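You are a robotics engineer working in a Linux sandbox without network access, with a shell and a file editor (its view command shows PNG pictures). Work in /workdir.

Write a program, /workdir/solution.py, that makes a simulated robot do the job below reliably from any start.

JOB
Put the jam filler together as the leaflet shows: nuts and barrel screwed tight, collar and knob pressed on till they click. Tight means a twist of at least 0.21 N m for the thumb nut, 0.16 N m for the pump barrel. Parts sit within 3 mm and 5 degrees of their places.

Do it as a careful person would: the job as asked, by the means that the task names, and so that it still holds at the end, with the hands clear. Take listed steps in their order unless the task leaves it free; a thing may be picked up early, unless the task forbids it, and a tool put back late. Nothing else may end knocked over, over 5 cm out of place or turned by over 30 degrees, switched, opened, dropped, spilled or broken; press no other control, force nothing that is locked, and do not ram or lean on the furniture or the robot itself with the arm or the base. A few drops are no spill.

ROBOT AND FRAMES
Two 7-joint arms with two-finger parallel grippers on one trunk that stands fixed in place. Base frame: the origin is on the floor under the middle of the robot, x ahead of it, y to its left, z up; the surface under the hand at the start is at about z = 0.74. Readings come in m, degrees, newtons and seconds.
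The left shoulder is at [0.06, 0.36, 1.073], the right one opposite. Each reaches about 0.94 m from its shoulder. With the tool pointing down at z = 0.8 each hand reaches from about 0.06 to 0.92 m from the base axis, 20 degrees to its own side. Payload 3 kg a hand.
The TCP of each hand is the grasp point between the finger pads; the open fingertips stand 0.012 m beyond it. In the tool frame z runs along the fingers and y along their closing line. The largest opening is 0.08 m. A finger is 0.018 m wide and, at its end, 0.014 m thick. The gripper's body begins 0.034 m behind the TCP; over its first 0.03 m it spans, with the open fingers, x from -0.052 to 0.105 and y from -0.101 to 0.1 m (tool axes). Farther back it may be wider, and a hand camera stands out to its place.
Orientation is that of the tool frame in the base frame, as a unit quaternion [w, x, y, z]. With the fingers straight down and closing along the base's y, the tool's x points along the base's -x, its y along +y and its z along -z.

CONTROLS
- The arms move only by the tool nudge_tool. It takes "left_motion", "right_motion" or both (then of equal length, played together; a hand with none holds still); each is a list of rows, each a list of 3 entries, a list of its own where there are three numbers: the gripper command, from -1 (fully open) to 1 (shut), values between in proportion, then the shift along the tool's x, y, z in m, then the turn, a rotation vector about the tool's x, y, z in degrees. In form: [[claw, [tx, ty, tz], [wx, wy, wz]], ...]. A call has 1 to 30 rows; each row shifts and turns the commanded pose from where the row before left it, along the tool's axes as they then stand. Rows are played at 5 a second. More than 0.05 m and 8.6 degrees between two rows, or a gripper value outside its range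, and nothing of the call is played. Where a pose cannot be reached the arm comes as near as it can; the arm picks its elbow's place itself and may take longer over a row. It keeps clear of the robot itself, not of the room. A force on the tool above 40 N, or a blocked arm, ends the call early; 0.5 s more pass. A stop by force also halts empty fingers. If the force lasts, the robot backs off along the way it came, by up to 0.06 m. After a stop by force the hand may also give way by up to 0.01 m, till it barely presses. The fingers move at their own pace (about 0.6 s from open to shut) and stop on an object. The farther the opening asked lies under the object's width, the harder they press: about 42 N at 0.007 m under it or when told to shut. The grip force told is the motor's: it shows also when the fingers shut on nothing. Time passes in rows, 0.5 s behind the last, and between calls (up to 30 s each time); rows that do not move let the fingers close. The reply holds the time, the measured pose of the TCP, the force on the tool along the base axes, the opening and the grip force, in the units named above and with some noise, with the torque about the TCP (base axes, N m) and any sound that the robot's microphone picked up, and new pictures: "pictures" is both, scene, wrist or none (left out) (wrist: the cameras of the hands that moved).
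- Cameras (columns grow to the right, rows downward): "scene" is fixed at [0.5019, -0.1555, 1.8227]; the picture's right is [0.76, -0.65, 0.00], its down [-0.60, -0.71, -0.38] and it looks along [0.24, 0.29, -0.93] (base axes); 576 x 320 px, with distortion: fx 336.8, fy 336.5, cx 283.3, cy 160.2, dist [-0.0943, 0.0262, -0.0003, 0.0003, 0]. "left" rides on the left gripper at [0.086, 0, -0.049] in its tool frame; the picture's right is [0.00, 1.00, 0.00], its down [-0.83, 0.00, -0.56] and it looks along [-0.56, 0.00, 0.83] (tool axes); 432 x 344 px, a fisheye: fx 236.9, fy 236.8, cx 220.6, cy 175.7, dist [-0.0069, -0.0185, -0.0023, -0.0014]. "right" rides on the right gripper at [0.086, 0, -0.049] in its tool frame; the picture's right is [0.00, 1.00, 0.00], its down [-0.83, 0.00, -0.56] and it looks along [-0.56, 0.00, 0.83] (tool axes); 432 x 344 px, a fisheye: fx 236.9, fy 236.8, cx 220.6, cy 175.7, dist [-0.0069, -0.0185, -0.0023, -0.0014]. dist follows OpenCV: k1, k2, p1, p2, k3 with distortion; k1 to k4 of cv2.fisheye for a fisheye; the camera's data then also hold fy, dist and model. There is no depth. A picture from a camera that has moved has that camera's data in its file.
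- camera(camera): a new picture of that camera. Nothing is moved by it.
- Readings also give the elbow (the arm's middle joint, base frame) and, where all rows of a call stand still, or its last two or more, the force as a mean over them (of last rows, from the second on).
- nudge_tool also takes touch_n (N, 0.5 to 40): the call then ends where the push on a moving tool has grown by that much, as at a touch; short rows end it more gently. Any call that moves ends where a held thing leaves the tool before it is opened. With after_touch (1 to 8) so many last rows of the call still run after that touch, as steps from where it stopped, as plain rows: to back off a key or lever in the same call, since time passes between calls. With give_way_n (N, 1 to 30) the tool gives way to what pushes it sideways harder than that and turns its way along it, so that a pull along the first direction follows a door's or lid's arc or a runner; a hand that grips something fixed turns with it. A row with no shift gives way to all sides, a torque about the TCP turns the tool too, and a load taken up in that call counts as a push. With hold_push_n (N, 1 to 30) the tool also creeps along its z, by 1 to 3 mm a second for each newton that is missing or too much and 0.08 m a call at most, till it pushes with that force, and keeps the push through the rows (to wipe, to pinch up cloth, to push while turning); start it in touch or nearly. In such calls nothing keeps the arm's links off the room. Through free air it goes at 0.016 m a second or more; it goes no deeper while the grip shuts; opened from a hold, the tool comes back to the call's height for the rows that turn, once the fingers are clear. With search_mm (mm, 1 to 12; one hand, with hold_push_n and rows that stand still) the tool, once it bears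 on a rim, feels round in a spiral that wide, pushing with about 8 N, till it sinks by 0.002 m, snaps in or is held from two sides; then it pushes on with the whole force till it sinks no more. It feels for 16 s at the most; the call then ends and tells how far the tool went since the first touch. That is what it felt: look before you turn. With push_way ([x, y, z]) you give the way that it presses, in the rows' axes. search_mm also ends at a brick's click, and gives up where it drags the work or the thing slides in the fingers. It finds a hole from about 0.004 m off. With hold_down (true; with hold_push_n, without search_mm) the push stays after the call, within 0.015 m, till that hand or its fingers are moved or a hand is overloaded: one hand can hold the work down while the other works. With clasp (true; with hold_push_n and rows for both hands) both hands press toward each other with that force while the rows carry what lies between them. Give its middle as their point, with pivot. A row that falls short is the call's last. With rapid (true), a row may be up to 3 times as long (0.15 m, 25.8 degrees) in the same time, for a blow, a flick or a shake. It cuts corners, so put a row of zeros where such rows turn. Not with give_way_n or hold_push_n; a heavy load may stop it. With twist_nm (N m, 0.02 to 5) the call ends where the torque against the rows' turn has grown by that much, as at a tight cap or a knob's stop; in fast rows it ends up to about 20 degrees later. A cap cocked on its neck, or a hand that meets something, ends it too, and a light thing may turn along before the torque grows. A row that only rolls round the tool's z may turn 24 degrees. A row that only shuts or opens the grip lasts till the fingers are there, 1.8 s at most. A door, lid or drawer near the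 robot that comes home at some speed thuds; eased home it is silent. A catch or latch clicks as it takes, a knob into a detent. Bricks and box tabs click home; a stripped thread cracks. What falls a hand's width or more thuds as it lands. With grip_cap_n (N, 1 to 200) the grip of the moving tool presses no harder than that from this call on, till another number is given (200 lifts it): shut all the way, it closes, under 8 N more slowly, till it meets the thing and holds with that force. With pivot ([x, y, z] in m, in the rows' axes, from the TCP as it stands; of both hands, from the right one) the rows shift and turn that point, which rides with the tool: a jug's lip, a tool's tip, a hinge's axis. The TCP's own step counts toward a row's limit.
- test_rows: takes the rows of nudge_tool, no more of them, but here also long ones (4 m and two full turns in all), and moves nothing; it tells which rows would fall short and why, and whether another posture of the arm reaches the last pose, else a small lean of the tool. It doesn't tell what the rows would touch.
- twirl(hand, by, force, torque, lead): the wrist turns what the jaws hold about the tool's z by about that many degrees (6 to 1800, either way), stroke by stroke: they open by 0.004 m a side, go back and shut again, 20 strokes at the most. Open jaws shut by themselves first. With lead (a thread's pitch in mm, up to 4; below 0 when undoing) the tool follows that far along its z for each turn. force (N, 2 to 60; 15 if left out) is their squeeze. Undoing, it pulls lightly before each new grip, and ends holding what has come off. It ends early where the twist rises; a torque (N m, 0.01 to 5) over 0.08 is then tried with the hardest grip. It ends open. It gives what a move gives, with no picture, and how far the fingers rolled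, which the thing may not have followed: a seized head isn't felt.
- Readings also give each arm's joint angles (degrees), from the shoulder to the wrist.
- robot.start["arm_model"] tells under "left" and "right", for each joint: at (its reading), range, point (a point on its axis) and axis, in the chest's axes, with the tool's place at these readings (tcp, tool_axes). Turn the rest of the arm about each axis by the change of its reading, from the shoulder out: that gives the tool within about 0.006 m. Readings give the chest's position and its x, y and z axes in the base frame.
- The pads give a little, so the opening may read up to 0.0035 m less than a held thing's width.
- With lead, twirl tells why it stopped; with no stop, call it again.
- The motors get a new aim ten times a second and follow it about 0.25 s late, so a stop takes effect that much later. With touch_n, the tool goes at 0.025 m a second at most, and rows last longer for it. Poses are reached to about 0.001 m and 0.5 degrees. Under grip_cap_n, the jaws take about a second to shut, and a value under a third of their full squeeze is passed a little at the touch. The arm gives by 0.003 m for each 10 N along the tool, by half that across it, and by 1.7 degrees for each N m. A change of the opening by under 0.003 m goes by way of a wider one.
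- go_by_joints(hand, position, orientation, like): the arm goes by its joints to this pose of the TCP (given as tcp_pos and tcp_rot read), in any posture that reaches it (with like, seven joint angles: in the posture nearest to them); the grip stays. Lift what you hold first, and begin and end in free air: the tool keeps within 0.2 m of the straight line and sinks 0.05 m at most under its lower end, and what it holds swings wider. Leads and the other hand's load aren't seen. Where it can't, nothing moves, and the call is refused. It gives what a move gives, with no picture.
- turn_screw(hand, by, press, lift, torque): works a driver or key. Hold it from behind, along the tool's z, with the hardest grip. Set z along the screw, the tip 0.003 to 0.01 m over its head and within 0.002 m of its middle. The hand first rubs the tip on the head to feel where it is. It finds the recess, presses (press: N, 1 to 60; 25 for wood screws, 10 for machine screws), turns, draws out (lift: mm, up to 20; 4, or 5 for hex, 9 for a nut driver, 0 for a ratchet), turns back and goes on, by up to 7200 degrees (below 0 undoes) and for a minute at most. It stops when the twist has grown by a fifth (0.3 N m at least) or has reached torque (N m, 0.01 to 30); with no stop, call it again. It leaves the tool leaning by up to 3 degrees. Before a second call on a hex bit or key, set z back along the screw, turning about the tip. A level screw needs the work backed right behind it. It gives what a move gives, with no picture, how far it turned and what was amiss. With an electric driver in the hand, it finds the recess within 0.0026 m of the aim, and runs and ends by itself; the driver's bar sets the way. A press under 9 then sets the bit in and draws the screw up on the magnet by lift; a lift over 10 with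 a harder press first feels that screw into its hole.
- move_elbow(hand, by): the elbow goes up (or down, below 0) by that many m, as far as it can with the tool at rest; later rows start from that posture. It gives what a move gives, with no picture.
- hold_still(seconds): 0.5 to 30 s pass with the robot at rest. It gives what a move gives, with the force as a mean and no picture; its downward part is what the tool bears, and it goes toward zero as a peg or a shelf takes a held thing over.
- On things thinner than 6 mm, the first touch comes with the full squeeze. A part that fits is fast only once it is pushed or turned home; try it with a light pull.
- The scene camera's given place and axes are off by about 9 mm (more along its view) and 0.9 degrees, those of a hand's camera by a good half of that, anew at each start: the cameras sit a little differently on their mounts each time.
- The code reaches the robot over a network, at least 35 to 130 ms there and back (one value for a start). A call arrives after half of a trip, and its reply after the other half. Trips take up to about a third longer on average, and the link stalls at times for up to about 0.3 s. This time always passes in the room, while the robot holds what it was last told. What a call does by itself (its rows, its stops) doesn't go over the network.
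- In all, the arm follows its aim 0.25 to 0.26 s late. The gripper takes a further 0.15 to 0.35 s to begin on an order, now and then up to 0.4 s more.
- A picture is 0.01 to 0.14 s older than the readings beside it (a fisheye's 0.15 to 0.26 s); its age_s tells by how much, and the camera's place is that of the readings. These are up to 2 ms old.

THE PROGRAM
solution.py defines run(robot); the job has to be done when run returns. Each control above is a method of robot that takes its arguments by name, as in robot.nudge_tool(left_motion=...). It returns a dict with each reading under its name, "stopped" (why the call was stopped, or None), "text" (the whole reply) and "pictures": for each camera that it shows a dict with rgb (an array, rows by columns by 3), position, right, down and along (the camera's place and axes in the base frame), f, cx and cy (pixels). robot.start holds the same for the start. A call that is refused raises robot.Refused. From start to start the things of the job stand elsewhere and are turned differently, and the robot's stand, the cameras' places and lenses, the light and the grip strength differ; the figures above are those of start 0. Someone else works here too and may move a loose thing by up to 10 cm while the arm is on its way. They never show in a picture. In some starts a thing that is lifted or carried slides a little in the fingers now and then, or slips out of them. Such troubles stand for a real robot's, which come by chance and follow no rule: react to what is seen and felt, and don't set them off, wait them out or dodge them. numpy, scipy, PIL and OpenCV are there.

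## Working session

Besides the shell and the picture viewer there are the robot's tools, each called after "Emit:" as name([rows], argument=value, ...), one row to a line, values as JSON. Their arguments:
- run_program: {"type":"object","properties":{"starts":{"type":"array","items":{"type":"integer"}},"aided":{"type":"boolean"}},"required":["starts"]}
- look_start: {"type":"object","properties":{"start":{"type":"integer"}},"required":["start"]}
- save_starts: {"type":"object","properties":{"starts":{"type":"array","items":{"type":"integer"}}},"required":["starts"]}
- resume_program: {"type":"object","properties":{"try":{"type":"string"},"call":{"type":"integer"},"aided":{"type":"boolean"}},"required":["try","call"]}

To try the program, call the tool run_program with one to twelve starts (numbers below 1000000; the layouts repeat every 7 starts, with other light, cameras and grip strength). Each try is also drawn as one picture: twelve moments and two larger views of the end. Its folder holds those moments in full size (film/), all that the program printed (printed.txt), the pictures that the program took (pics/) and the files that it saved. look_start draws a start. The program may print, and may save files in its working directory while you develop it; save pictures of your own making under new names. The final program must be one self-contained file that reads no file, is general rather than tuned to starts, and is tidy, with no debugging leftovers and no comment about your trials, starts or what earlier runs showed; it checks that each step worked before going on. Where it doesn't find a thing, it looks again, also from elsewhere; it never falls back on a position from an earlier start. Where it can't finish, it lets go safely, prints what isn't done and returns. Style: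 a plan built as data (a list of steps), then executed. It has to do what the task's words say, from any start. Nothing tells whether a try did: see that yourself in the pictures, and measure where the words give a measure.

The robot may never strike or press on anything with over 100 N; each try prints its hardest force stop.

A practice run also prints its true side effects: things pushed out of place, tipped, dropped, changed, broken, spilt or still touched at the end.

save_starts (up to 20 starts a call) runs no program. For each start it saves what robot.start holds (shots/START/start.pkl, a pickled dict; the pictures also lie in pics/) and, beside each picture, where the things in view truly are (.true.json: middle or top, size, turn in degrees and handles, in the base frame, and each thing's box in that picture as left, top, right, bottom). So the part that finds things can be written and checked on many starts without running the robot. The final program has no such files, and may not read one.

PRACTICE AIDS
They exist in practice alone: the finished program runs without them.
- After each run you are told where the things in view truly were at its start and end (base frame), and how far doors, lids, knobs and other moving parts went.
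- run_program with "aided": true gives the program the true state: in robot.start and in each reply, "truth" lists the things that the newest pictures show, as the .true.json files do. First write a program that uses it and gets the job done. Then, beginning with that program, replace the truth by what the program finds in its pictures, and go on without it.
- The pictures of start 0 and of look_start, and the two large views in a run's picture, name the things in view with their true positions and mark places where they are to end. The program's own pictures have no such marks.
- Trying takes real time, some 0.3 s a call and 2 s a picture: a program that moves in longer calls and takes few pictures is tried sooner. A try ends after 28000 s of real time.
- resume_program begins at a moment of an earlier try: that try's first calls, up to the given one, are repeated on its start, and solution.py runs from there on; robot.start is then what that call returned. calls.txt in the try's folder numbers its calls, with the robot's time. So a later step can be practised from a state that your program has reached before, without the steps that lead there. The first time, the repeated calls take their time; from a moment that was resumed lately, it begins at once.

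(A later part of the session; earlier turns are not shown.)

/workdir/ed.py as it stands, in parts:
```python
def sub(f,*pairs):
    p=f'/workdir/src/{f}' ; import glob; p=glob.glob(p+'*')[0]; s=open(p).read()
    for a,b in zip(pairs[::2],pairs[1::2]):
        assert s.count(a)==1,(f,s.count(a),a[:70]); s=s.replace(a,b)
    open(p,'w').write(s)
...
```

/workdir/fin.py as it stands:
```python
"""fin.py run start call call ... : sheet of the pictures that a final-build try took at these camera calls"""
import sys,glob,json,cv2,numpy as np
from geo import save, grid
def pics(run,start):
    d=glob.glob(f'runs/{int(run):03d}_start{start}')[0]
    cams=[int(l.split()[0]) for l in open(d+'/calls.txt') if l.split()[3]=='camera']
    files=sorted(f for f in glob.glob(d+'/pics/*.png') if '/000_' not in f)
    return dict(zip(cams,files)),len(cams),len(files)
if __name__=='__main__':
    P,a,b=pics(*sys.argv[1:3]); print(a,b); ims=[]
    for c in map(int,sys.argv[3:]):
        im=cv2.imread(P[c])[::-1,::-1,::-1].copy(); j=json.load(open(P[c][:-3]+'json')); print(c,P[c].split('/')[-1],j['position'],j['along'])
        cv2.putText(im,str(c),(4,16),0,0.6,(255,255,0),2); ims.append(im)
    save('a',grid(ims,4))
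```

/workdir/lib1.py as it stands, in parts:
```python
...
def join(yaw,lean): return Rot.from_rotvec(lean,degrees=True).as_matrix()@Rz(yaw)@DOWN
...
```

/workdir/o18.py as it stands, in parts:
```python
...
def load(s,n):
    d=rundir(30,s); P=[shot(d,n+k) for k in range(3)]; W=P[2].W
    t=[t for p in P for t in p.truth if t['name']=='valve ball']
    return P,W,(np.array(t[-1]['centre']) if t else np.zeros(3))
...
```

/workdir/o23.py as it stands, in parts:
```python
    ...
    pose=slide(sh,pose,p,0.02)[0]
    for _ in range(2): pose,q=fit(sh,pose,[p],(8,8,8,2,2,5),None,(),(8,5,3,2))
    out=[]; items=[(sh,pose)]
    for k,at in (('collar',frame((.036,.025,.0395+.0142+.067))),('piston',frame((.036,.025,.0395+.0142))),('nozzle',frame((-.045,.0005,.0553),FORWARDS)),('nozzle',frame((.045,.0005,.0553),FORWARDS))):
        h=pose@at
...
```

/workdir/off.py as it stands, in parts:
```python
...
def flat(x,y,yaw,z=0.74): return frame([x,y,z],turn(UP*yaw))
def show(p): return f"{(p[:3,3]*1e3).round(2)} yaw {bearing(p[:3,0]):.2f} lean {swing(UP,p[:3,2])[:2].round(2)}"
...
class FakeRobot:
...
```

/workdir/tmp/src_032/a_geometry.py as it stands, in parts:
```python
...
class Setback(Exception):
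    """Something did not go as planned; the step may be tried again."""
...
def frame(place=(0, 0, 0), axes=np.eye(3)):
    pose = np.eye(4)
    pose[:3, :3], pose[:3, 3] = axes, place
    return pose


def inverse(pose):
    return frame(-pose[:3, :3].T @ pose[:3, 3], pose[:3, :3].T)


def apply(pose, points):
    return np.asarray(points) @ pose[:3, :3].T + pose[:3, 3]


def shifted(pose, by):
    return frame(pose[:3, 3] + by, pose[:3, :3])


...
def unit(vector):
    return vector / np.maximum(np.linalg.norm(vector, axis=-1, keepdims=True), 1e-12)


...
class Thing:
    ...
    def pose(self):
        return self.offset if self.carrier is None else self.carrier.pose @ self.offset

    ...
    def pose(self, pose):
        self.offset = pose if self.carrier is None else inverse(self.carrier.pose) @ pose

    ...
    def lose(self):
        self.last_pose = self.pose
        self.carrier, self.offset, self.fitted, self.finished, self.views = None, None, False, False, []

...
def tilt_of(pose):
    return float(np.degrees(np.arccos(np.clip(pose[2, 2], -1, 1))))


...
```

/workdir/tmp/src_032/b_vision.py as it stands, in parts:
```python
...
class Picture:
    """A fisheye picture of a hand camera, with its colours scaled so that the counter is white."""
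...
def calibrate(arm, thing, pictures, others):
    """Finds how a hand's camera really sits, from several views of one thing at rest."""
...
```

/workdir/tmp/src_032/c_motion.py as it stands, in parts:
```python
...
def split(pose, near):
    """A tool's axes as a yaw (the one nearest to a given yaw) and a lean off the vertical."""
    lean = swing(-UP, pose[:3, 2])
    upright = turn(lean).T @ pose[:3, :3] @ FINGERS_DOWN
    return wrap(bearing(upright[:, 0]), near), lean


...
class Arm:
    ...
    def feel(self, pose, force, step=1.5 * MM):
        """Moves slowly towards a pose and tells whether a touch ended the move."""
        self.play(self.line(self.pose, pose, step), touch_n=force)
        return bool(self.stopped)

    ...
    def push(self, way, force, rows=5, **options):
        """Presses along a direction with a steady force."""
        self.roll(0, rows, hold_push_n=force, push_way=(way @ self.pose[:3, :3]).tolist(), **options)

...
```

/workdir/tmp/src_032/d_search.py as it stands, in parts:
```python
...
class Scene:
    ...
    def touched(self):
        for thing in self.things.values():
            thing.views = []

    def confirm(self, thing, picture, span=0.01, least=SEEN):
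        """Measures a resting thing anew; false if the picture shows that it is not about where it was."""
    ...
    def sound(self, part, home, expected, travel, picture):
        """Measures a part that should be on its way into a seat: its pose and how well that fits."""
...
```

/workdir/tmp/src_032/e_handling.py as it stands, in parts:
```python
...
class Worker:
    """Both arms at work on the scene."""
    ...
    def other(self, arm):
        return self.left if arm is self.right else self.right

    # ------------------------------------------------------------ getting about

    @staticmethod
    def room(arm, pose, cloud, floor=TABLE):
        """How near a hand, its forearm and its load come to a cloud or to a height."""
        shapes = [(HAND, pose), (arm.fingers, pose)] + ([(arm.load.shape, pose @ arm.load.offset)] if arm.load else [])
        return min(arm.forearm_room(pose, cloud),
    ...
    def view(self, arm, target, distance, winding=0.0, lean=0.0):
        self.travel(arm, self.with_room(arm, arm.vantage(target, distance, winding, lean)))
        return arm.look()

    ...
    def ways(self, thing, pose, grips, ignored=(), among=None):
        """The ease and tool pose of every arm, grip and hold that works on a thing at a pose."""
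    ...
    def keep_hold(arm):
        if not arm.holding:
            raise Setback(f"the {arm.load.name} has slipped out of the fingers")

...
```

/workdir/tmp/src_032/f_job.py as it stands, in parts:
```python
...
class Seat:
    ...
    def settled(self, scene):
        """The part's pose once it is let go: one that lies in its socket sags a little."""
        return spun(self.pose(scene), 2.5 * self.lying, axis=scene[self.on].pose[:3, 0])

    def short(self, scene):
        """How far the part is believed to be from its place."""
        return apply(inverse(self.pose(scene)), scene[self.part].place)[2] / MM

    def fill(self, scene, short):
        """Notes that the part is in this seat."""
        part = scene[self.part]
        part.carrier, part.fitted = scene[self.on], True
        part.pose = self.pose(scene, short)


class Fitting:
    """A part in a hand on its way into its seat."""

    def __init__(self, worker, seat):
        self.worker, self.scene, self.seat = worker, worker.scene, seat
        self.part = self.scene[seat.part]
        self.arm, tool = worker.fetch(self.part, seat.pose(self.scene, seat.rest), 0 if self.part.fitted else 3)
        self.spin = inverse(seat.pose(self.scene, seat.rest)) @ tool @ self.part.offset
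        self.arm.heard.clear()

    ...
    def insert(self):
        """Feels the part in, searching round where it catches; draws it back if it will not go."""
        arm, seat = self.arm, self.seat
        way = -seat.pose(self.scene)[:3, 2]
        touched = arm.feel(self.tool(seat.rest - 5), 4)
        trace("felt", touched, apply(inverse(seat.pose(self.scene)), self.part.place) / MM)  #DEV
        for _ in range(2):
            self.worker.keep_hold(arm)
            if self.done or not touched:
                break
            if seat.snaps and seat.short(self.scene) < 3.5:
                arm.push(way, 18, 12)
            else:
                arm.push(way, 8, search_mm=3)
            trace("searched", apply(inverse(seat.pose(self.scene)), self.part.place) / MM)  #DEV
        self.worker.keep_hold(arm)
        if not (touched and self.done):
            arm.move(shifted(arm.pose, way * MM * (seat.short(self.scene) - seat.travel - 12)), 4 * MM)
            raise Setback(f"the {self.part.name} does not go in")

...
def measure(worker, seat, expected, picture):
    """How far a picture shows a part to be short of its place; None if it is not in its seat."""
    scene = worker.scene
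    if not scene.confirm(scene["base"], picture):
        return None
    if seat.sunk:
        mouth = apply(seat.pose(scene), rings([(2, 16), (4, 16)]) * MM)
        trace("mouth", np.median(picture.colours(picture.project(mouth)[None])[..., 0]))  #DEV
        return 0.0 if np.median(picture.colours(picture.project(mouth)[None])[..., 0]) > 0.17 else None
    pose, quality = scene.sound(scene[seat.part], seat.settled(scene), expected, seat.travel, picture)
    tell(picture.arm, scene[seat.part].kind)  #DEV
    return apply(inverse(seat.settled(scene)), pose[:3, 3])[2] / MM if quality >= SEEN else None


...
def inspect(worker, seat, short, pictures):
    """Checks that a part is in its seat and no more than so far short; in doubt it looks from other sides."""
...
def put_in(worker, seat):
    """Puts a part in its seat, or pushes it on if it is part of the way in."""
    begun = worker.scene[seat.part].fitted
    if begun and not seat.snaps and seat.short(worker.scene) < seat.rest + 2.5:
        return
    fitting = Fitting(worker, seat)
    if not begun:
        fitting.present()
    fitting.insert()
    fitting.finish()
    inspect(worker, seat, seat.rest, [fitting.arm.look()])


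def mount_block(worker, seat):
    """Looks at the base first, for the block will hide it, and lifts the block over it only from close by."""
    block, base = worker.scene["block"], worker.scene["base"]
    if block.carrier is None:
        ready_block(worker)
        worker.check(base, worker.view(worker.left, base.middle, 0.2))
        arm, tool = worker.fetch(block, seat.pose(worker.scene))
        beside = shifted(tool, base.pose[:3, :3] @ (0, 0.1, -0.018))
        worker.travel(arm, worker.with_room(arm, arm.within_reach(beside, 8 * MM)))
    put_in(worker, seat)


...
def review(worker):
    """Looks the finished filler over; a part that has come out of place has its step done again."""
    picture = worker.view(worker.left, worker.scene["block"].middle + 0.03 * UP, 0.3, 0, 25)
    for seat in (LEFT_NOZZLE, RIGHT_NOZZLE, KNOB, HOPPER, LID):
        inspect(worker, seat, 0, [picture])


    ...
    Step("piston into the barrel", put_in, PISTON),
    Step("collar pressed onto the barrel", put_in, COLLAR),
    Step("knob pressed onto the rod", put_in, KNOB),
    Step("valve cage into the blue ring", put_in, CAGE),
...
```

Emit:
resume_program(try="032_start112", call=450, aided=false)

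```text
start 112: the program ran to its end; ended at 1105 s after 21 calls; force stops 0; side effects: filler knob is still touched; picture: runs/035_start112/film.png
truly, at the start (base frame, m): filler base middle [0.794, 0.173, 0.784], turned -75.0 degrees; pump block middle [0.916, 0.46, 0.756], turned -106.0 degrees; jam nozzle middle [0.758, -0.077, 0.762], turned -89.0 degrees; jam nozzle middle [0.759, -0.147, 0.762], turned -89.0 degrees; valve cage middle [0.774, 0.525, 0.758], turned -105.0 degrees; valve ball middle [0.754, -0.237, 0.759], turned -89.0 degrees; jam hopper middle [0.849, -0.23, 0.796], turned -89.0 degrees; hopper lid middle [0.679, 0.439, 0.757], turned -79.0 degrees; piston middle [0.861, -0.07, 0.802], turned -89.0 degrees; thumb nut middle [0.647, 0.26, 0.747], turned -58.0 degrees; thumb nut middle [0.741, 0.343, 0.747], turned -86.0 degrees; pump barrel middle [0.862, -0.135, 0.783], turned -89.0 degrees; barrel collar middle [0.611, 0.09, 0.748], turned -74.0 degrees; pump knob middle [0.658, -0.091, 0.755], turned -86.0 degrees; draining board middle [0.808, -0.161, 0.752], turned -89.0 degrees
truly, at the end (base frame, m): filler base middle [0.676, 0.169, 0.784], turned -64.0 degrees; pump block middle [0.691, 0.175, 0.796], turned -64.0 degrees; jam nozzle middle [0.616, 0.188, 0.794], turned -63.0 degrees; jam nozzle middle [0.655, 0.108, 0.794], turned -64.0 degrees; valve cage middle [0.774, 0.525, 0.758], turned -105.0 degrees; valve ball middle [0.754, -0.237, 0.759], turned -89.0 degrees; jam hopper middle [0.624, -0.324, 0.79], turned -90.0 degrees; hopper lid middle [0.635, 0.55, 0.757], turned -71.0 degrees; piston middle [0.715, 0.147, 0.877], turned -57.0 degrees; thumb nut middle [0.663, 0.254, 0.819],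 turned -62.0 degrees; thumb nut middle [0.735, 0.106, 0.819], turned -118.0 degrees; pump barrel middle [0.715, 0.147, 0.832], turned -67.0 degrees; barrel collar middle [0.715, 0.147, 0.869], turned -73.0 degrees; pump knob middle [0.717, 0.147, 0.936], turned -70.0 degrees; draining board middle [0.807, -0.162, 0.752], turned -89.0 degrees; jam filler leaflet middle [1.118, 0.249, 0.873], turned -94.0 degrees
6 {'touch_n': 2} [715.7, 147.3, 921.1] [-0.1, -0.9, 0.4] 36.3 stopped in row 5 (left hand): th
6 {'touch_n': 3} [715.2, 146.4, 920.1] [-2.1, -1.0, -1.1] 36.3 heard: snap stopped in row 5 (le
-45 {'touch_n': 3} [715.6, 146.7, 938.5] [-0.9, -0.3, 1.8] 36.3 stopped in row 8 (left hand): th
-18 {'touch_n': 3} [715.7, 146.6, 937.9] [-3.0, -0.7, 0.4] 36.3 stopped in row 4 (left hand): th
60 {'touch_n': 2} [715.4, 146.5, 932.7] [0.9, 1.0, -1.0] 36.3 stopped in row 5 (left hand): th
-45 {'touch_n': 3} [715.7, 146.5, 934.2] [-2.3, 0.4, 1.5] 36.3 stopped in row 3 (left hand): th
-18 {'touch_n': 3} [715.7, 146.6, 934.3] [-1.0, 0.0, 1.0] 36.3 stopped in row 4 (left hand): th
-1 {} [716.0, 146.7, 934.3] [-3.9, -0.5, -0.5] 36.3 
-1 {} [715.9, 147.1, 935.0] [-2.1, -1.7, -2.7] 36.3 
-1 {} [715.8, 146.7, 936.2] [-2.5, -0.3, -2.5] 36.3 
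-1 {} [715.9, 146.6, 936.7] [-4.1, -0.8, -1.5] 36.3 
-1 {} [715.8, 146.7, 939.7] [-3.8, -0.2, 0.6] 36.3 
-1 {} [715.6, 146.6, 940.2] [-1.3, -0.5, -1.5] 36.3 
-1 {} [715.9, 147.3, 941.4] [-2.4, -1.7, -2.6] 36.3 
-1 {} [715.6, 147.0, 942.2] [-1.2, -0.4, -2.0] 36.3 
-1 {} [715.9, 146.9, 942.5] [-2.2, -1.1, -2.6] 36.3 
-1 {} [716.0, 147.2, 942.7] [-2.5, -1.3, -2.2] 36.3 
-1 {} [716.0, 146.8, 944.5] [-0.9, -1.0, -0.7] 36.3 
-1 {} [716.0, 147.3, 946.4] [-2.2, -0.8, 0.3] 36.3 
-1 {} [716.2, 147.1, 946.4] [-2.7, -0.3, -2.0] 36.3 
-1 {} [716.3, 147.0, 946.6] [-2.3, -1.0, -2.0] 36.3
```

```bash
cd /workdir && cat > o24.py <<'E'
import fin,sys,json,glob
for s in sys.argv[2:]:
    P,_,_=fin.pics(sys.argv[1],s); d=glob.glob(f'runs/{int(sys.argv[1]):03d}_start{s}')[0]
    T={int(l.split()[0]):float(l.split()[1]) for l in open(d+'/calls.txt')}
    out=[]
    for c,f in P.items():
        j=json.load(open(f[:-3]+'json')); import numpy as np
        p=np.array(j['position']); tcp=p+0.0888*np.array(j['along'])+0.0439*np.array(j['down'])
        if tcp[2]<0.80: out.append(f"{c}{f.split('_')[-1][0]}@{T[c]:.0f}({tcp[0]*1e3:.0f},{tcp[1]*1e3:.0f},{tcp[2]*1e3:.0f})")
    print(s,' '.join(out))
E
python3 o24.py 32 105 107 110; cat runs/032_start105/printed.txt; ls runs/032_start105/film
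```

```text
105 51r@90(609,90,755) 61r@100(603,-30,779) 68l@116(647,261,797) 71l@120(649,260,754) 81l@130(611,340,774) 154l@232(678,440,770) 161l@239(656,559,793) 171l@255(873,429,758) 190l@284(837,452,762) 213l@334(741,343,800) 216l@338(741,344,755) 253l@586(611,340,799) 256l@590(612,342,754) 300r@797(773,-78,766) 308r@808(601,190,799) 324r@831(775,-145,764) 332r@841(635,107,798) 429l@1066(602,-30,800) 432l@1070(602,-30,757) 458l@1106(659,-91,764) 482l@1137(774,526,771) 505r@1173(750,-232,767) 556l@1256(660,559,769)
107 49l@93(660,296,800) 52l@98(657,294,752) 60l@107(608,340,776) 98l@171(817,380,759) 115l@197(836,427,764) 135l@230(761,354,797) 138l@234(760,352,754) 175l@432(608,336,799) 200l@478(686,331,798) 203l@483(686,331,756) 245r@718(791,-41,765) 253r@729(595,182,797) 268r@750(786,-111,766) 278r@763(629,99,799) 380l@1017(603,33,755) 403l@1054(672,-99,765) 428l@1087(766,547,772) 451r@1125(768,-201,768) 500l@1202(659,450,770) 533l@1254(674,370,770)
110 53l@95(648,29,755) 62l@105(683,-30,777) 68l@116(690,273,800) 72l@121(692,271,754) 81l@130(751,339,776) 160l@258(883,504,758) 178l@285(837,450,763) 202l@322(763,435,752) 241l@566(755,340,753) 281r@779(837,-45,765) 291r@791(604,183,798) 304r@811(811,-109,764) 312r@821(640,100,800) 411l@1060(681,-30,800) 415l@1064(684,-30,755) 437l@1098(625,-100,768) 460l@1128(648,508,772) 483r@1164(756,-179,766) 536l@1247(663,402,770)
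the jam filler is put together
00_0s.png
01_34s.png
02_67s.png
03_111s.png
04_141s.png
05_198s.png
06_246s.png
07_360s.png
08_608s.png
09_929s.png
10_1115s.png
11_1296s.png
```

```bash
cd /workdir && for f in runs/02[3-8]_start*/log.txt runs/03[01]_start*/log.txt; do grep -E " shove |'hold_push_n': 12" $f | sed "s/ J [-0-9 ]* / /; s/  */ /g; s/{.*}//; s/ M [^w]* w / w /; s/stops so far.*limit/STOP/; s/(the readings.*//" | cut -c1-130 | paste - - | sed "s|^|${f:5:3}/${f:14:3} |"; done | head -40
```

```text
025/50/  402.0 shove right nozzle right [-0.0433 -0.025 0. ] 0	 427.6 #231 r 11  [645.7 -22. 771. ] y30.0 t0.5 F 2.1 1.0 11.2 w 0.0 34.5
025/51/  180.5 shove block left [-0.05 0. 0. ] 15	 195.1 #103 l 11  [804.9 426.7 786. ] y-0.1 t15.7 F 4.4 0.1 13.2 w 0.0 20.3
025/51/  561.4 shove cage left [-0.05 0. 0. ] 0	 577.7 #278 l 11  [720.2 549.2 789.3] y29.8 t0.8 F 4.1 0.4 12.1 w 0.0 22.9
025/51/ 1028.1 shove hopper left [0.0129 0.0483 0. ] 15	1070.2 #489 l 11  [822.8 113.2 846.6] y-30.3 t15.2 F -1.4 -0.4 6.9 w 0.0 22.4
025/51/ 1127.7 shove hopper right [-0.0483 -0.0129 0. ] 30	1169.3 #517 r 11  [782.9 46.5 838.3] y30.8 t30.5 F -0.1 2.4 5.9 w 0.2 23.3
025/51/ 1237.0 shove hopper left [0.0129 0.0483 0. ] 15	1278.5 #544 l 11  [827.6 112.3 848.3] y-30.2 t15.1 F -0.1 -0.4 6.8 w 0.0 22.5
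025/51/ 1357.6 shove hopper left [0.025 0.0433 0. ] 15	1388.0 #577 l 11  [834.2 108.6 848.4] y-30.2 t15.3 F -2.0 -0.2 7.6 w 0.0 23.7
025/51/ 1445.0 shove hopper left [0.0129 0.0483 0. ] 15	1481.4 #604 l 11  [824.9 113.3 847.5] y-30.0 t15.3 F -1.4 -0.6 9.2 w 0.0 22.9
025/53/ 1060.0 shove cage left [0. 0.05 0. ] 0	1074.3 #454 l 11  [799.9 542.7 789.3] y-2.6 t0.4 F 0.7 -4.5 12.4 w 0.1 30.5
025/53/ 1587.4 shove hopper left [-0.05 0. 0. ] 0	1634.5 #680 l 11  [701.6 17. 851.7] y-30.1 t0.3 F -2.2 0.7 9.6 w 0.0 29.4
025/53/ 1699.7 shove hopper left [-0.0433 0.025 0. ] 30	1738.2 #709 l 11  [803.3 47.3 848.3] y0.1 t30.5 F -0.8 0.9 9.0 w 0.0 29.5
025/53/ 1795.6 shove hopper left [-0.0433 0.025 0. ] 30	1831.4 #736 l 11  [802.7 46.5 847.4] y0.0 t30.7 F -1.3 0.1 9.2 w 0.0 29.4
025/53/ 1906.5 shove hopper left [-0.0433 0.025 0. ] 30	1936.8 #769 l 11  [798.1 43.6 848.7] y-0.1 t30.3 F -1.6 -0.5 8.0 w 0.0 30.0
025/53/ 1995.2 shove hopper right [-0.0483 -0.0129 0. ] 15	2041.2 #797 r 11  [729. 21.2 850.6] y30.2 t15.2 F -1.8 -1.7 9.3 w 0.0 30.1
025/56/ 1170.7 shove collar right [-0.0129 -0.0483 0. ] 0	1184.5 #542 r 11  [593.3 -47. 768.6] y30.1 t0.6 F -0.5 -0.4 0.9 w 0.0 0.1 STOP at 40 N 
025/56/ 1353.6 shove collar left [-0.0483 -0.0129 0. ] 45	1383.6 shove collar left [-0.0483 -0.0129 0. ] 45
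025/56/ 1403.5 shove collar left [-0.0483 -0.0129 0. ] 45	1427.2 shove collar left [-0.0483 -0.0129 0. ] 45
025/57/  177.4 shove block left [-0.05 0. 0. ] 15	 191.7 #106 l 11  [830.9 472.4 786.3] y29.8 t15.6 F 6.4 -0.2 12.2 w 0.0 16.2
025/58/ 1382.7 shove collar right [-0.0129 -0.0483 0. ] 0	1401.3 #577 r 11  [592.7 -11.6 768.2] y59.1 t0.6 F 0.1 3.8 14.1 w 0.2 31.6
025/59/ 1171.0 shove cage left [-0.0483 -0.0129 0. ] 0	1187.1 #464 l 11  [755.2 521.4 789.5] y0.5 t0.8 F 5.6 1.3 12.7 w 0.0 17.0
025/60/  405.9 shove left nozzle right [ 0.0483 -0.0129 0. ] 15	 433.7 #210 r 11  [763.8 13.5 754.3] y89.2 t15.0 F -0.1 -0.5 0.5 w 6.0 0.0 STOP at 40 N 
025/60/  513.6 shove left nozzle right [-0.0354 -0.0354 0. ] 15	 545.2 #248 r 11  [716.6 23.7 754.2] y88.3 t15.9 F 7.4 9.5 11.4 w 0.1 31.9 stops so far: 1, the hardest at 40 N
025/60/  919.0 shove left nozzle right [-0.0354 -0.0354 0. ] 15	 948.6 #378 r 11  [696.4 19.3 754.2] y87.2 t15.6 F 6.6 6.8 9.8 w 0.1 31.7 stops so far: 1, the hardest at 40 N
025/60/ 1352.2 shove left nozzle right [-0.0354 -0.0354 0. ] 30	1373.6 #523 r 11  [674.8 11.6 755.3] y-59.9 t30.1 F 4.5 6.9 8.3 w 0.1 31.1 stops so far: 1, the hardest at 40 N
025/60/ 1534.8 shove left nozzle right [-0.0354 -0.0354 0. ] 15	1564.3 #588 r 11  [671. 34.1 773.2] y30.4 t15.4 F -0.4 -0.4 2.2 w 10.6 0.0 STOP at 40 N 
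025/60/ 1640.1 shove left nozzle right [-0.0433 -0.025 0. ] 15	1669.9 #627 r 11  [636.8 8.1 772.3] y30.4 t15.7 F 4.2 1.3 12.4 w 0.1 31.6 stops so far: 2, the hardest at 40 N
027/68/  457.4 shove block left [0.0483 0.0129 0. ] 0	 499.1 #247 l 11  [840.2 222.2 784.2] y0.0 t0.1 F -3.0 0.4 13.2 w 0.0 27.7 8
028/84/ 1194.6 shove barrel right [-0.0483 -0.0129 0. ] 0	1237.3 #447 r 11  [690.2 -4.1 787.5] y60.5 t1.3 F 5.4 0.9 13.2 w 0.2 25.1 -24
028/84/ 1304.6 shove barrel left [-0.0483 0.0129 0. ] 0	1346.0 #477 l 11  [652.2 12.5 786.2] y30.7 t0.9 F 4.9 -0.8 12.6 w 0.0 18.7 53
028/84/ 1408.1 shove barrel left [-0.0354 0.0354 0. ] 0	1447.6 #504 l 11  [641.4 22.4 786.1] y0.1 t0.6 F -1.0 0.0 1.1 w 0.0 0.1 STOP at 40 N 
028/84/ 1525.5 shove barrel left [-0.025 0.0433 0. ] 0	1560.0 #535 l 11  [621.3 64.5 785. ] y0.3 t0.6 F 3.5 0.7 8.9 w 0.0 24.8 stops so far: 1, the hardest at 40 N
030/100  636.5 shove ball left [-0.0483 0.0129 0. ] 15	 658.2 #381 l 11  [710.3 -44.5 769. ] y-120.3 t14.8 F -0.2 -0.5 3.3 w 0.0 16.0 STOP at 40 N 
```

```bash
cd /workdir && cat > o25.py <<'E'
import sys,glob
for s in sys.argv[2:]:
    d=glob.glob(f'runs/{int(sys.argv[1]):03d}_start{s}')[0]
    C=[(int(l.split()[0]),float(l.split()[1]),l.split()[3]) for l in open(d+'/calls.txt')]
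    D=[C[0][1]]+[b[1]-a[1] for a,b in zip(C,C[1:])]
    print(s,' '.join(f"#{C[i][0]}[{D[i-1]:.1f} {D[i]:.0f}]" for i in range(len(C)) if C[i][2]=='twirl'))
E
python3 o25.py 32 $(seq 104 115); python3 o25.py 29 $(seq 86 97); python3 - <<'E'
import glob
for s in (105,112,107,114):
    d=f'runs/032_start{s}'
    C=[(int(l.split()[0]),float(l.split()[1]),l.split()[3]) for l in open(d+'/calls.txt')]
    D=[C[0][1]]+[b[1]-a[1] for a,b in zip(C,C[1:])]
    o=[]
    for (n,t,k),x in zip(C,D):
        if k=='twirl': break
        if n<40 or k=='hold_still': continue
        o.append(f'c{n}' if k=='camera' else f'{x:.1f}')
    print(s,' '.join(o))
E
```

```text
104 #194[2.2 64] #195[64.5 63] #196[62.8 66] #209[1.7 30] #275[2.2 64] #276[64.0 63] #277[62.8 48] #390[2.2 73]
105 #244[2.2 64] #245[64.4 63] #246[62.9 78] #287[2.2 64] #288[64.2 62] #289[62.5 26] #394[2.2 72]
106 #187[2.1 66] #188[65.8 65] #189[64.7 39] #226[2.2 66] #227[66.5 65] #228[65.1 39] #334[2.1 74]
107 #166[2.3 65] #167[65.3 64] #168[63.6 26] #232[2.2 65] #233[65.3 63] #234[63.2 52] #341[2.2 74]
108 #181[2.2 64] #182[63.6 63] #183[62.6 37] #223[2.1 64] #224[63.9 63] #225[62.9 63] #333[2.1 72]
109 #152[2.2 64] #153[64.0 63] #154[63.0 26] #194[2.2 64] #195[63.8 63] #196[63.2 39] #300[2.2 72]
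110 #228[2.2 66] #229[66.0 67] #230[66.8 66] #268[2.1 67] #269[66.8 66] #270[65.5 28] #378[2.2 82]
111 #182[2.2 66] #183[65.6 65] #184[64.8 25] #219[2.2 65] #220[64.9 64] #221[63.8 27] #325[2.2 74]
112 #228[2.3 66] #229[65.7 65] #230[64.7 51] #266[2.2 66] #267[65.7 65] #268[64.7 27] #376[2.2 74]
113 #183[2.2 64] #184[63.9 63] #185[63.1 51] #224[2.2 64] #225[63.8 63] #226[63.1 37] #328[2.1 72]
114 #171[2.2 65] #172[64.9 64] #173[64.5 27] #210[2.3 65] #211[65.1 64] #212[63.8 28] #324[2.2 73]
115 #171[2.1 64] #172[64.3 63] #173[63.1 27] #211[2.1 64] #212[64.5 64] #213[64.0 34] #313[2.2 65] #314[64.9 37] #326[1.9 12]
86 #172[2.2 64] #173[64.0 63] #174[63.0 36] #209[2.2 64] #210[64.0 63] #211[63.2 28] #314[2.1 73]
87 #169[2.2 64] #170[63.7 63] #171[62.9 62] #208[2.3 64] #209[63.8 63] #210[62.9 38] #309[2.2 71]
88 #148[2.3 64] #149[64.3 63] #150[63.4 57] #186[2.2 65] #187[65.3 64] #188[63.8 67] #202[1.9 36] #310[2.2 73]
89 #221[2.2 68] #222[68.0 67] #223[66.7 50] #261[2.2 67] #262[66.6 65] #263[65.0 65] #367[2.2 76]
90 #181[2.2 64] #182[63.8 63] #183[63.1 71] #218[2.2 64] #219[63.8 63] #220[62.9 60] #320[2.1 71]
91 #219[2.2 64] #220[64.1 63] #221[63.2 53] #255[2.2 64] #256[64.0 62] #257[62.3 57] #362[2.2 72]
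92 #185[2.2 66] #186[65.7 65] #187[65.0 48] #226[2.2 68] #227[68.5 65] #228[64.9 53] #329[2.2 74]
93 #170[2.2 66] #171[65.8 66] #172[66.2 65] #209[2.2 66] #210[65.5 65] #211[64.6 66] #318[2.2 73]
94 #170[2.3 64] #171[64.2 63] #172[63.2 33] #207[2.2 64] #208[64.4 63] #209[62.8 53] #222[1.9 68] #328[2.2 66] #329[65.8 22]
95 #149[2.2 64] #150[64.4 64] #151[63.8 27] #186[2.1 65] #187[65.1 63] #188[63.1 62] #202[1.7 40] #307[2.2 72]
96 #216[2.2 65] #217[64.6 63] #218[62.9 37] #253[2.3 63] #254[63.3 64] #255[64.5 36] #358[2.3 73]
97 #193[2.2 63] #194[63.3 63] #195[62.6 68] #208[1.7 28] #247[2.2 64] #248[64.2 63] #249[62.9 64] #263[1.7 79] #264[79.2 46] #371[2.2 72]
105 2.6 c42 3.4 c45 8.0 c48 3.0 c51 0.8 0.8 0.8 1.1 2.7 c58 1.2 c61 3.2 1.5 1.4 5.4 4.0 c68 2.9 c71 0.8 0.8 0.8 1.7 2.2 c78 1.1 c81 3.1 1.5 1.4 4.1 c87 0.8 3.0 c91 0.9 0.8 0.7 1.2 5.4 1.6 1.4 0.9 3.0 c102 2.5 c105 2.8 c108 0.8 1.2 3.8 1.6 1.4 2.1 c116 2.8 c119 0.8 3.0 c123 0.9 0.8 1.4 1.3 1.2 1.4 2.3 c132 2.8 c135 3.0 c138 0.9 0.8 1.4 1.4 1.6 1.4 2.4 c147 3.9 c150 0.8 3.1 c154 1.3 2.6 c158 1.2 c161 3.4 1.5 1.4 3.5 c167 0.8 3.0 c171 0.9 0.8 0.8 1.2 4.2 1.1 1.4 2.7 c181 3.5 c184 4.3 c187 3.0 c190 0.9 1.6 4.2 2.6 c196 1.2 c199 1.2 0.8 0.8 0.8 3.5 20.0 2.0 1.4 0.8 c210 4.1 c213 3.0 c216 0.8 2.0 2.8 c221 1.2 c224 1.1 0.8 0.7 0.8 2.7 1.2 1.4 c233 1.3 c236 3.1 c239 1.0 0.8 1.7 2.2
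112 c41 3.4 c44 7.8 c47 3.0 c50 0.8 0.7 0.8 1.6 2.6 c57 1.1 c60 3.5 1.1 1.4 4.7 3.9 c67 0.8 2.9 c71 0.8 0.7 0.8 1.7 2.1 c78 1.2 c81 3.3 1.0 1.3 4.1 c87 3.0 c90 0.8 0.7 1.2 5.5 1.4 1.3 3.0 c99 2.5 c102 0.7 2.8 c106 0.8 1.1 3.8 1.5 1.4 2.1 c114 2.8 c117 0.7 3.0 c121 0.8 1.1 1.4 1.6 1.3 2.4 c129 4.0 c132 0.7 3.0 c136 0.8 0.8 0.9 2.6 c142 1.1 c145 3.4 1.1 1.4 3.4 c151 0.8 3.0 c155 0.8 1.6 4.8 2.0 1.3 2.3 c163 3.7 0.9 c167 4.2 c170 3.0 c173 0.8 1.7 4.0 2.6 c179 1.1 c182 1.3 0.7 0.8 2.3 19.7 2.7 1.4 c191 3.4 c194 3.0 c197 0.7 0.8 0.7 1.2 2.7 c204 1.2 c207 1.1 0.8 0.7 0.7 1.5 2.7 1.2 1.3 c217 1.4 c220 3.0 c223 0.9 0.7 1.2 2.3
107 c41 3.5 c44 7.5 0.8 3.9 c49 3.3 c52 0.8 1.8 2.2 c57 1.4 c60 3.4 1.5 1.5 4.2 c66 2.9 c69 0.9 1.4 6.7 2.2 1.7 1.4 3.3 c78 2.9 c81 3.1 c84 1.1 1.2 2.1 1.6 1.5 2.4 c92 3.6 c95 3.1 c98 0.9 1.3 2.0 2.0 1.4 2.8 c106 3.4 c109 4.4 c112 2.9 c115 0.9 2.0 4.0 2.7 c121 1.3 c124 1.4 0.9 6.6 2.2 1.3 1.4 c132 3.9 c135 2.8 c138 0.8 0.9 1.0 2.8 c144 1.3 c147 1.2 0.9 0.8 0.8 2.6 1.7 1.5 c156 1.4 c159 3.2 c162 1.0 1.9 2.3
114 c41 3.4 c44 7.4 0.8 3.7 c49 1.0 3.1 c53 1.0 1.8 2.2 c58 1.3 c61 3.6 1.3 1.4 4.4 c67 1.0 3.0 c71 0.9 1.4 6.8 2.5 1.6 1.5 3.2 c80 2.9 c83 3.1 c86 1.3 2.0 1.7 1.4 2.5 c93 3.4 c96 0.9 3.0 c100 0.9 0.9 0.8 1.2 1.3 1.4 1.4 2.1 c110 3.3 c113 3.8 c116 0.9 3.0 c120 1.9 3.8 2.7 c125 1.3 c128 1.4 0.8 1.0 3.5 8.7 1.3 1.4 c137 3.3 c140 0.9 3.0 c144 0.8 1.8 2.9 c149 1.3 c152 1.3 0.8 0.8 0.9 1.7 4.7 1.6 1.4 c162 1.5 c165 3.2 c168 2.0 2.2
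```

```bash
cd /workdir && for f in runs/02[2-8]_start*/log.txt runs/03[01]_start*/log.txt; do awk '/=====/{s=$4} /heard: (snap|pop)/{printf "%s ", s}' $f; echo; done | sort | uniq -c; cat ed.py; grep -n 'heard' src/*
```

```text
     47 
     28 collar knob 
def sub(f,*pairs):
    p=f'/workdir/src/{f}' ; import glob; p=glob.glob(p+'*')[0]; s=open(p).read()
    for a,b in zip(pairs[::2],pairs[1::2]):
        assert s.count(a)==1,(f,s.count(a),a[:70]); s=s.replace(a,b)
    open(p,'w').write(s)
def between(f,a,b,new):
    import glob; p=glob.glob(f'/workdir/src/{f}*')[0]; s=open(p).read()
    assert s.count(a)==1,(f,s.count(a),a); i=s.index(a); j=len(s) if b is None else s.index(b,i+1)
    open(p,'w').write(s[:i]+new+s[j:])
src/c_motion.py:31:        self.heard = []
src/c_motion.py:41:        self.heard += re.findall(r"\w+", " ".join(re.findall(r"heard: (.*)", reply["text"])))
src/f_job.py:280:        self.arm.heard.clear()
src/f_job.py:289:            return [sound for sound in self.arm.heard if sound in ("snap", "pop")][-1:] == ["snap"]
```

```bash
cd /workdir && python3 - <<'E'
from ed import *
sub('c_','self.heard = []','self.heard = Counter()',
'''self.heard += re.findall(r"\\w+", " ".join(re.findall(r"heard: (.*)", reply["text"])))''',
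'''self.heard.update(re.findall(r"\\w+", " ".join(re.findall(r"heard: (.*)", reply["text"]))))''')
sub('e_','''        return self.left if arm is self.right else self.right

''','''        return self.left if arm is self.right else self.right

    @property
    def clicks(self):
        """How many parts have been heard to snap on and not to pop off again."""
        return sum(arm.heard["snap"] - arm.heard["pop"] for arm in self.arms)

''')
sub('f_','''        self.arm.heard.clear()
''','',
'''class Fitting:
''','''def pressed_on(scene):
    """The parts in their seats that should have clicked."""
    return [scene[seat.part] for seat in SEATS.values() if seat.snaps and scene[seat.part].fitted]


class Fitting:
''',
'''            return [sound for sound in self.arm.heard if sound in ("snap", "pop")][-1:] == ["snap"]
        return self.seat.short(self.scene) < self.seat.rest + 1.8
''','''            return self.worker.clicks > len(pressed_on(self.scene))
        return self.seat.short(self.scene) < self.seat.rest + 1.8

    @property
    def at_catch(self):
        """Whether the part is so far on that it may have snapped, and must not be pulled away."""
        return self.seat.snaps and -2.5 < self.seat.short(self.scene) < 3.5
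''',
'''        for _ in range(2):
            self.worker.keep_hold(arm)
''','''        for force in (5, 7, 9):
            self.worker.keep_hold(arm)
''',
'''            if seat.snaps and seat.short(self.scene) < 3.5:
                arm.push(way, 18, 12)
''','''            if self.at_catch:
                arm.feel(shifted(arm.pose, -5 * MM * way), 2.5, 0.5 * MM)
                arm.feel(shifted(arm.pose, 12 * MM * way), force, 0.5 * MM)
''',
'''        if not (touched and self.done):
''','''        if not (self.done or self.at_catch) or not touched:
''',
'''    begun = worker.scene[seat.part].fitted
    if begun and not seat.snaps and seat.short(worker.scene) < seat.rest + 2.5:
        return
''','''    scene = worker.scene
    begun = scene[seat.part].fitted
    if begun and (worker.clicks >= len(pressed_on(scene)) if seat.snaps else seat.short(scene) < seat.rest + 2.5):
        return
''',
'''def mount_block(worker, seat):''','''def count_clicks(worker, doubtful):
    """Checks that a click stands for each part that was pressed on; if not, the doubtful part is due again."""
    if worker.clicks < len(pressed_on(worker.scene)):
        doubtful.finished = False
        raise Setback(f"a click is missing, so the {doubtful.name} may be loose")


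def press_on(worker, seat):
    """Presses a part on. If a click is missing after that, it is likelier that the other part has popped off."""
    part = worker.scene[seat.part]
    put_in(worker, seat)
    part.finished = True
    count_clicks(worker, next((other for other in pressed_on(worker.scene) if other is not part), part))


def mount_block(worker, seat):''',
'''    picture = worker.view(worker.left, worker.scene["block"].middle + 0.03 * UP, 0.3, 0, 25)
    for seat in (LEFT_NOZZLE, RIGHT_NOZZLE, KNOB, HOPPER, LID):
        inspect(worker, seat, 0, [picture])
''','''    count_clicks(worker, worker.scene["knob"])
    for seat in (LEFT_NOZZLE, RIGHT_NOZZLE):
        inspect(worker, seat, 0, [])
    picture = worker.view(worker.left, worker.scene["block"].middle + 0.03 * UP, 0.3, 0, 25)
    for seat in (KNOB, HOPPER, LID):
        inspect(worker, seat, 0, [picture])
''',
'"collar pressed onto the barrel", put_in','"collar pressed onto the barrel", press_on',
'"knob pressed onto the rod", put_in','"knob pressed onto the rod", press_on')
E
cat > o26.py <<'E'
from off import *
import fin
P,_,_=fin.pics(32,112); C=sorted(P)
W=Worker(FakeRobot(0)); sc=W.scene
CAM=frame([0.086,0,-0.049],np.array([[0,1,0],unit(np.array([-0.83,0,-0.56])),unit(np.array([-0.56,0,0.83]))]).T)
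def pic(c,opening=0.036):
    arm=W.left if 'left' in P[c] else W.right
    j=json.load(open(P[c][:-3]+'json')); j['rgb']=cv2.imread(P[c])[:,:,::-1].copy()
    eye=frame(j['position'],Rotation.from_matrix(np.array([j['right'],j['down'],j['along']]).T).as_matrix())
    arm.pose=eye@inverse(CAM); arm.opening=opening
    p=Picture(j,arm); p.raw=j['rgb']; p.number=c; return p
for arm,cs in ((W.left,C[3:8]),(W.right,C[9:14])):
    sc['base'].pose=flat(.794,.173,-75); print(calibrate(arm,sc['base'],[pic(c,.08) for c in cs],()))
sc['base'].pose=flat(.677,.169,-64); sc.front=0.552
for s in SEATS.values(): s.fill(sc,0)
ims=[]
for c in C[-16:]:
    p=pic(c); sc.touched(); o=[]
    for s in (LEFT_NOZZLE,RIGHT_NOZZLE):
        sc.confirm(sc['base'],p); pose,q=sc.sound(sc[s.part],s.settled(sc),0,s.travel,p); o.append((round(apply(inverse(s.settled(sc)),pose[:3,3])[2]/MM,1),round(q,2)))
    print(c,p.arm.side,p.eye[:3,3].round(3),show(sc['base'].pose),o)
for s in (CAGE,BALL,HOPPER,LID): sc[s.part].lose()
for name in ('collar','knob'):
    w=W.ways(sc[name],sc[name].pose,GRIPS[name])
    print(name,[(k[0].side,GRIPS[name].index(k[1]),round(e),round(180-tilt_of(t))) for k,(e,t) in sorted(w.items(),key=lambda i:-i[1][0])][:8])
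E
python3 o26.py
```

```text
0.9569447040557861
0.928683876991272
717 right [0.597 0.17  0.967] [677.14 168.44 740.  ] yaw -63.79 lean [0. 0.] [(np.float64(5.9), 0.7), (np.float64(5.2), 0.49)]
721 left [0.558 0.531 0.885] [677.14 168.44 740.  ] yaw -63.79 lean [0. 0.] [(np.float64(-0.0), 0.0), (np.float64(-0.0), 0.0)]
724 left [0.563 0.531 0.839] [677.14 168.44 740.  ] yaw -63.79 lean [0. 0.] [(np.float64(-0.0), 0.0), (np.float64(-0.0), 0.0)]
729 left [0.612 0.235 1.061] [676.47 168.86 740.  ] yaw -64.43 lean [0. 0.] [(np.float64(-0.5), 0.65), (np.float64(5.4), 0.56)]
732 left [0.613 0.24  1.029] [676.51 168.96 740.  ] yaw -64.42 lean [0. 0.] [(np.float64(0.2), 0.56), (np.float64(-0.6), 0.59)]
741 left [0.613 0.237 1.045] [676.4  168.68 740.  ] yaw -64.46 lean [0. 0.] [(np.float64(-1.5), 0.62), (np.float64(5.3), 0.56)]
744 left [0.444 0.253 0.985] [677.   168.75 740.  ] yaw -64.48 lean [0. 0.] [(np.float64(6.0), 0.78), (np.float64(4.4), 0.61)]
747 left [0.506 0.225 0.966] [676.81 167.81 740.  ] yaw -64.48 lean [0. 0.] [(np.float64(1.2), 0.57), (np.float64(5.2), 0.67)]
750 left [0.553 0.156 0.98 ] [677.69 168.31 740.  ] yaw -64.50 lean [0. 0.] [(np.float64(5.3), 0.82), (np.float64(4.9), 0.67)]
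753 left [0.642 0.234 0.958] [677.69 168.31 740.  ] yaw -64.50 lean [0. 0.] [(np.float64(-3.3), 0.64), (np.float64(5.5), 0.81)]
756 left [0.523 0.059 0.946] [677.44 168.9  740.  ] yaw -64.57 lean [0. 0.] [(np.float64(3.7), 0.76), (np.float64(3.8), 0.79)]
764 right [0.587 0.075 0.822] [677.03 169.26 740.  ] yaw -63.85 lean [0. 0.] [(np.float64(4.1), 0.71), (np.float64(5.9), 0.76)]
767 right [0.586 0.074 0.778] [677.69 168.8  740.  ] yaw -64.08 lean [0. 0.] [(np.float64(6.3), 0.85), (np.float64(5.5), 0.64)]
776 right [0.589 0.076 0.818] [677.28 169.04 740.  ] yaw -63.81 lean [0. 0.] [(np.float64(3.8), 0.76), (np.float64(2.1), 0.77)]
781 left [0.44  0.251 0.984] [677.04 168.47 740.  ] yaw -64.48 lean [0. 0.] [(np.float64(5.9), 0.75), (np.float64(1.3), 0.61)]
784 left [0.51  0.223 0.968] [676.88 168.14 740.  ] yaw -64.46 lean [0. 0.] [(np.float64(5.9), 0.71), (np.float64(1.3), 0.63)]Traceback (most recent call last):
  File "/workdir/o26.py", line 22, in <module>
    for s in (CAGE,BALL,HOPPER,LID): sc[s.part].lose()
                                     ~~~~~~~~~~~~~~~^^
  File "/workdir/src/a_geometry.py", line 322, in lose
    self.last_pose = self.pose
                     ^^^^^^^^^
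  File "/workdir/src/a_geometry.py", line 303, in pose
    return self.offset if self.carrier is None else self.carrier.pose @ self.offset
                                                    ~~~~~~~~~~~~~~~~~~^~~~~~~~~~~~~
ValueError: matmul: Input operand 0 does not have enough dimensions (has 0, gufunc core with signature (n?,k),(k,m?)->(n?,m?) requires 1)
```

```bash
cd /workdir && for f in runs/02[4-8]_start*/log.txt runs/03[01]_start*/log.txt; do awk -v f=${f:5:12} '/=====/{s=$4" "$5} / short \[.*,/{print f, s, $0}' $f; done | sed 's/np.float64//g; s/\(\.[0-9]\)[0-9]*/\1/g' | head -30; cat runs/028_*/log.txt | grep -c ' short \['; cat runs/028_*/log.txt runs/030_start96/log.txt | awk '/=====/{s=$4" "$5} / sound /{q=$0; sub(/.* q /,"",q); sub(/ .*/,"",q); n=$3$4} / short \[/{if (n ~ /nozzle/) print s, n, q, $3}' | sed 's/np.float64//g; s/\(\.[0-9]\)[0-9][0-9][0-9]*/\1/g; s/[][()]//g' | awk '{k=$1" "$3; a[k]=a[k]" "$5"/"$4} END{for(k in a) print k, a[k]}'; sed -i 's/for s in (CAGE,BALL,HOPPER,LID): /for s in (LID,HOPPER,BALL,CAGE): /; s/for c in C\[-16:\]/for c in C[-5:]/' o26.py; python3 o26.py
```

```text
259
right rightnozzle  0.8/0.80 0.7/0.83 0.7/0.80 0.7/0.92 0.7/0.81 -0.6/0.86 0.1/0.82 0.3/0.84 0.4/0.87 0.7/0.84 -0.7/0.78 -0.2/0.79 0.1/0.86
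left leftnozzle  0.9/0.75 0.8/0.82 1.6/0.67 0.0/0.87 0.7/0.83 -0.0/0.79 -0.8/0.83 0.4/0.81 0.6/0.84 1.5/0.66 -0.7/0.80 -0.1/0.80 0.0/0.90
look rightnozzle  0.5/0.76 0.4/0.66 0.9/0.81 0.5/0.63 0.8/0.92 -0.3/0.72 -0.8/0.67 0.5/0.83 0.0/0.70 0.7/0.70 -0.5/0.59 -0.4/0.76
look leftnozzle  1.0/0.81 0.4/0.84 -0.0/0.87 0.4/0.86 0.8/0.89 -0.1/0.91 -0.3/0.78 -0.4/0.83 0.3/0.91 -0.6/0.76 -0.4/0.77 -0.3/0.88
0.9569447040557861
0.928683876991272
764 right [0.587 0.075 0.822] [677.03 169.27 740.  ] yaw -63.85 lean [0. 0.] [(np.float64(5.7), 0.79), (np.float64(5.9), 0.76)]
767 right [0.586 0.074 0.778] [677.71 168.78 740.  ] yaw -64.10 lean [0. 0.] [(np.float64(6.2), 0.85), (np.float64(5.1), 0.6)]
776 right [0.589 0.076 0.818] [677.28 169.04 740.  ] yaw -63.81 lean [0. 0.] [(np.float64(3.9), 0.73), (np.float64(2.1), 0.75)]
781 left [0.44  0.251 0.984] [677.05 168.45 740.  ] yaw -64.48 lean [0. 0.] [(np.float64(5.8), 0.7), (np.float64(1.4), 0.63)]
784 left [0.51  0.223 0.968] [676.88 168.11 740.  ] yaw -64.47 lean [0. 0.] [(np.float64(5.9), 0.7), (np.float64(1.3), 0.67)]
collar []
knob [('left', 0, 25, 0), ('left', 0, 24, 10), ('left', 0, 24, 10), ('right', 0, 23, 10), ('left', 0, 23, 20), ('left', 0, 23, 20), ('right', 0, 23, 20), ('left', 0, 22, 30)]
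```

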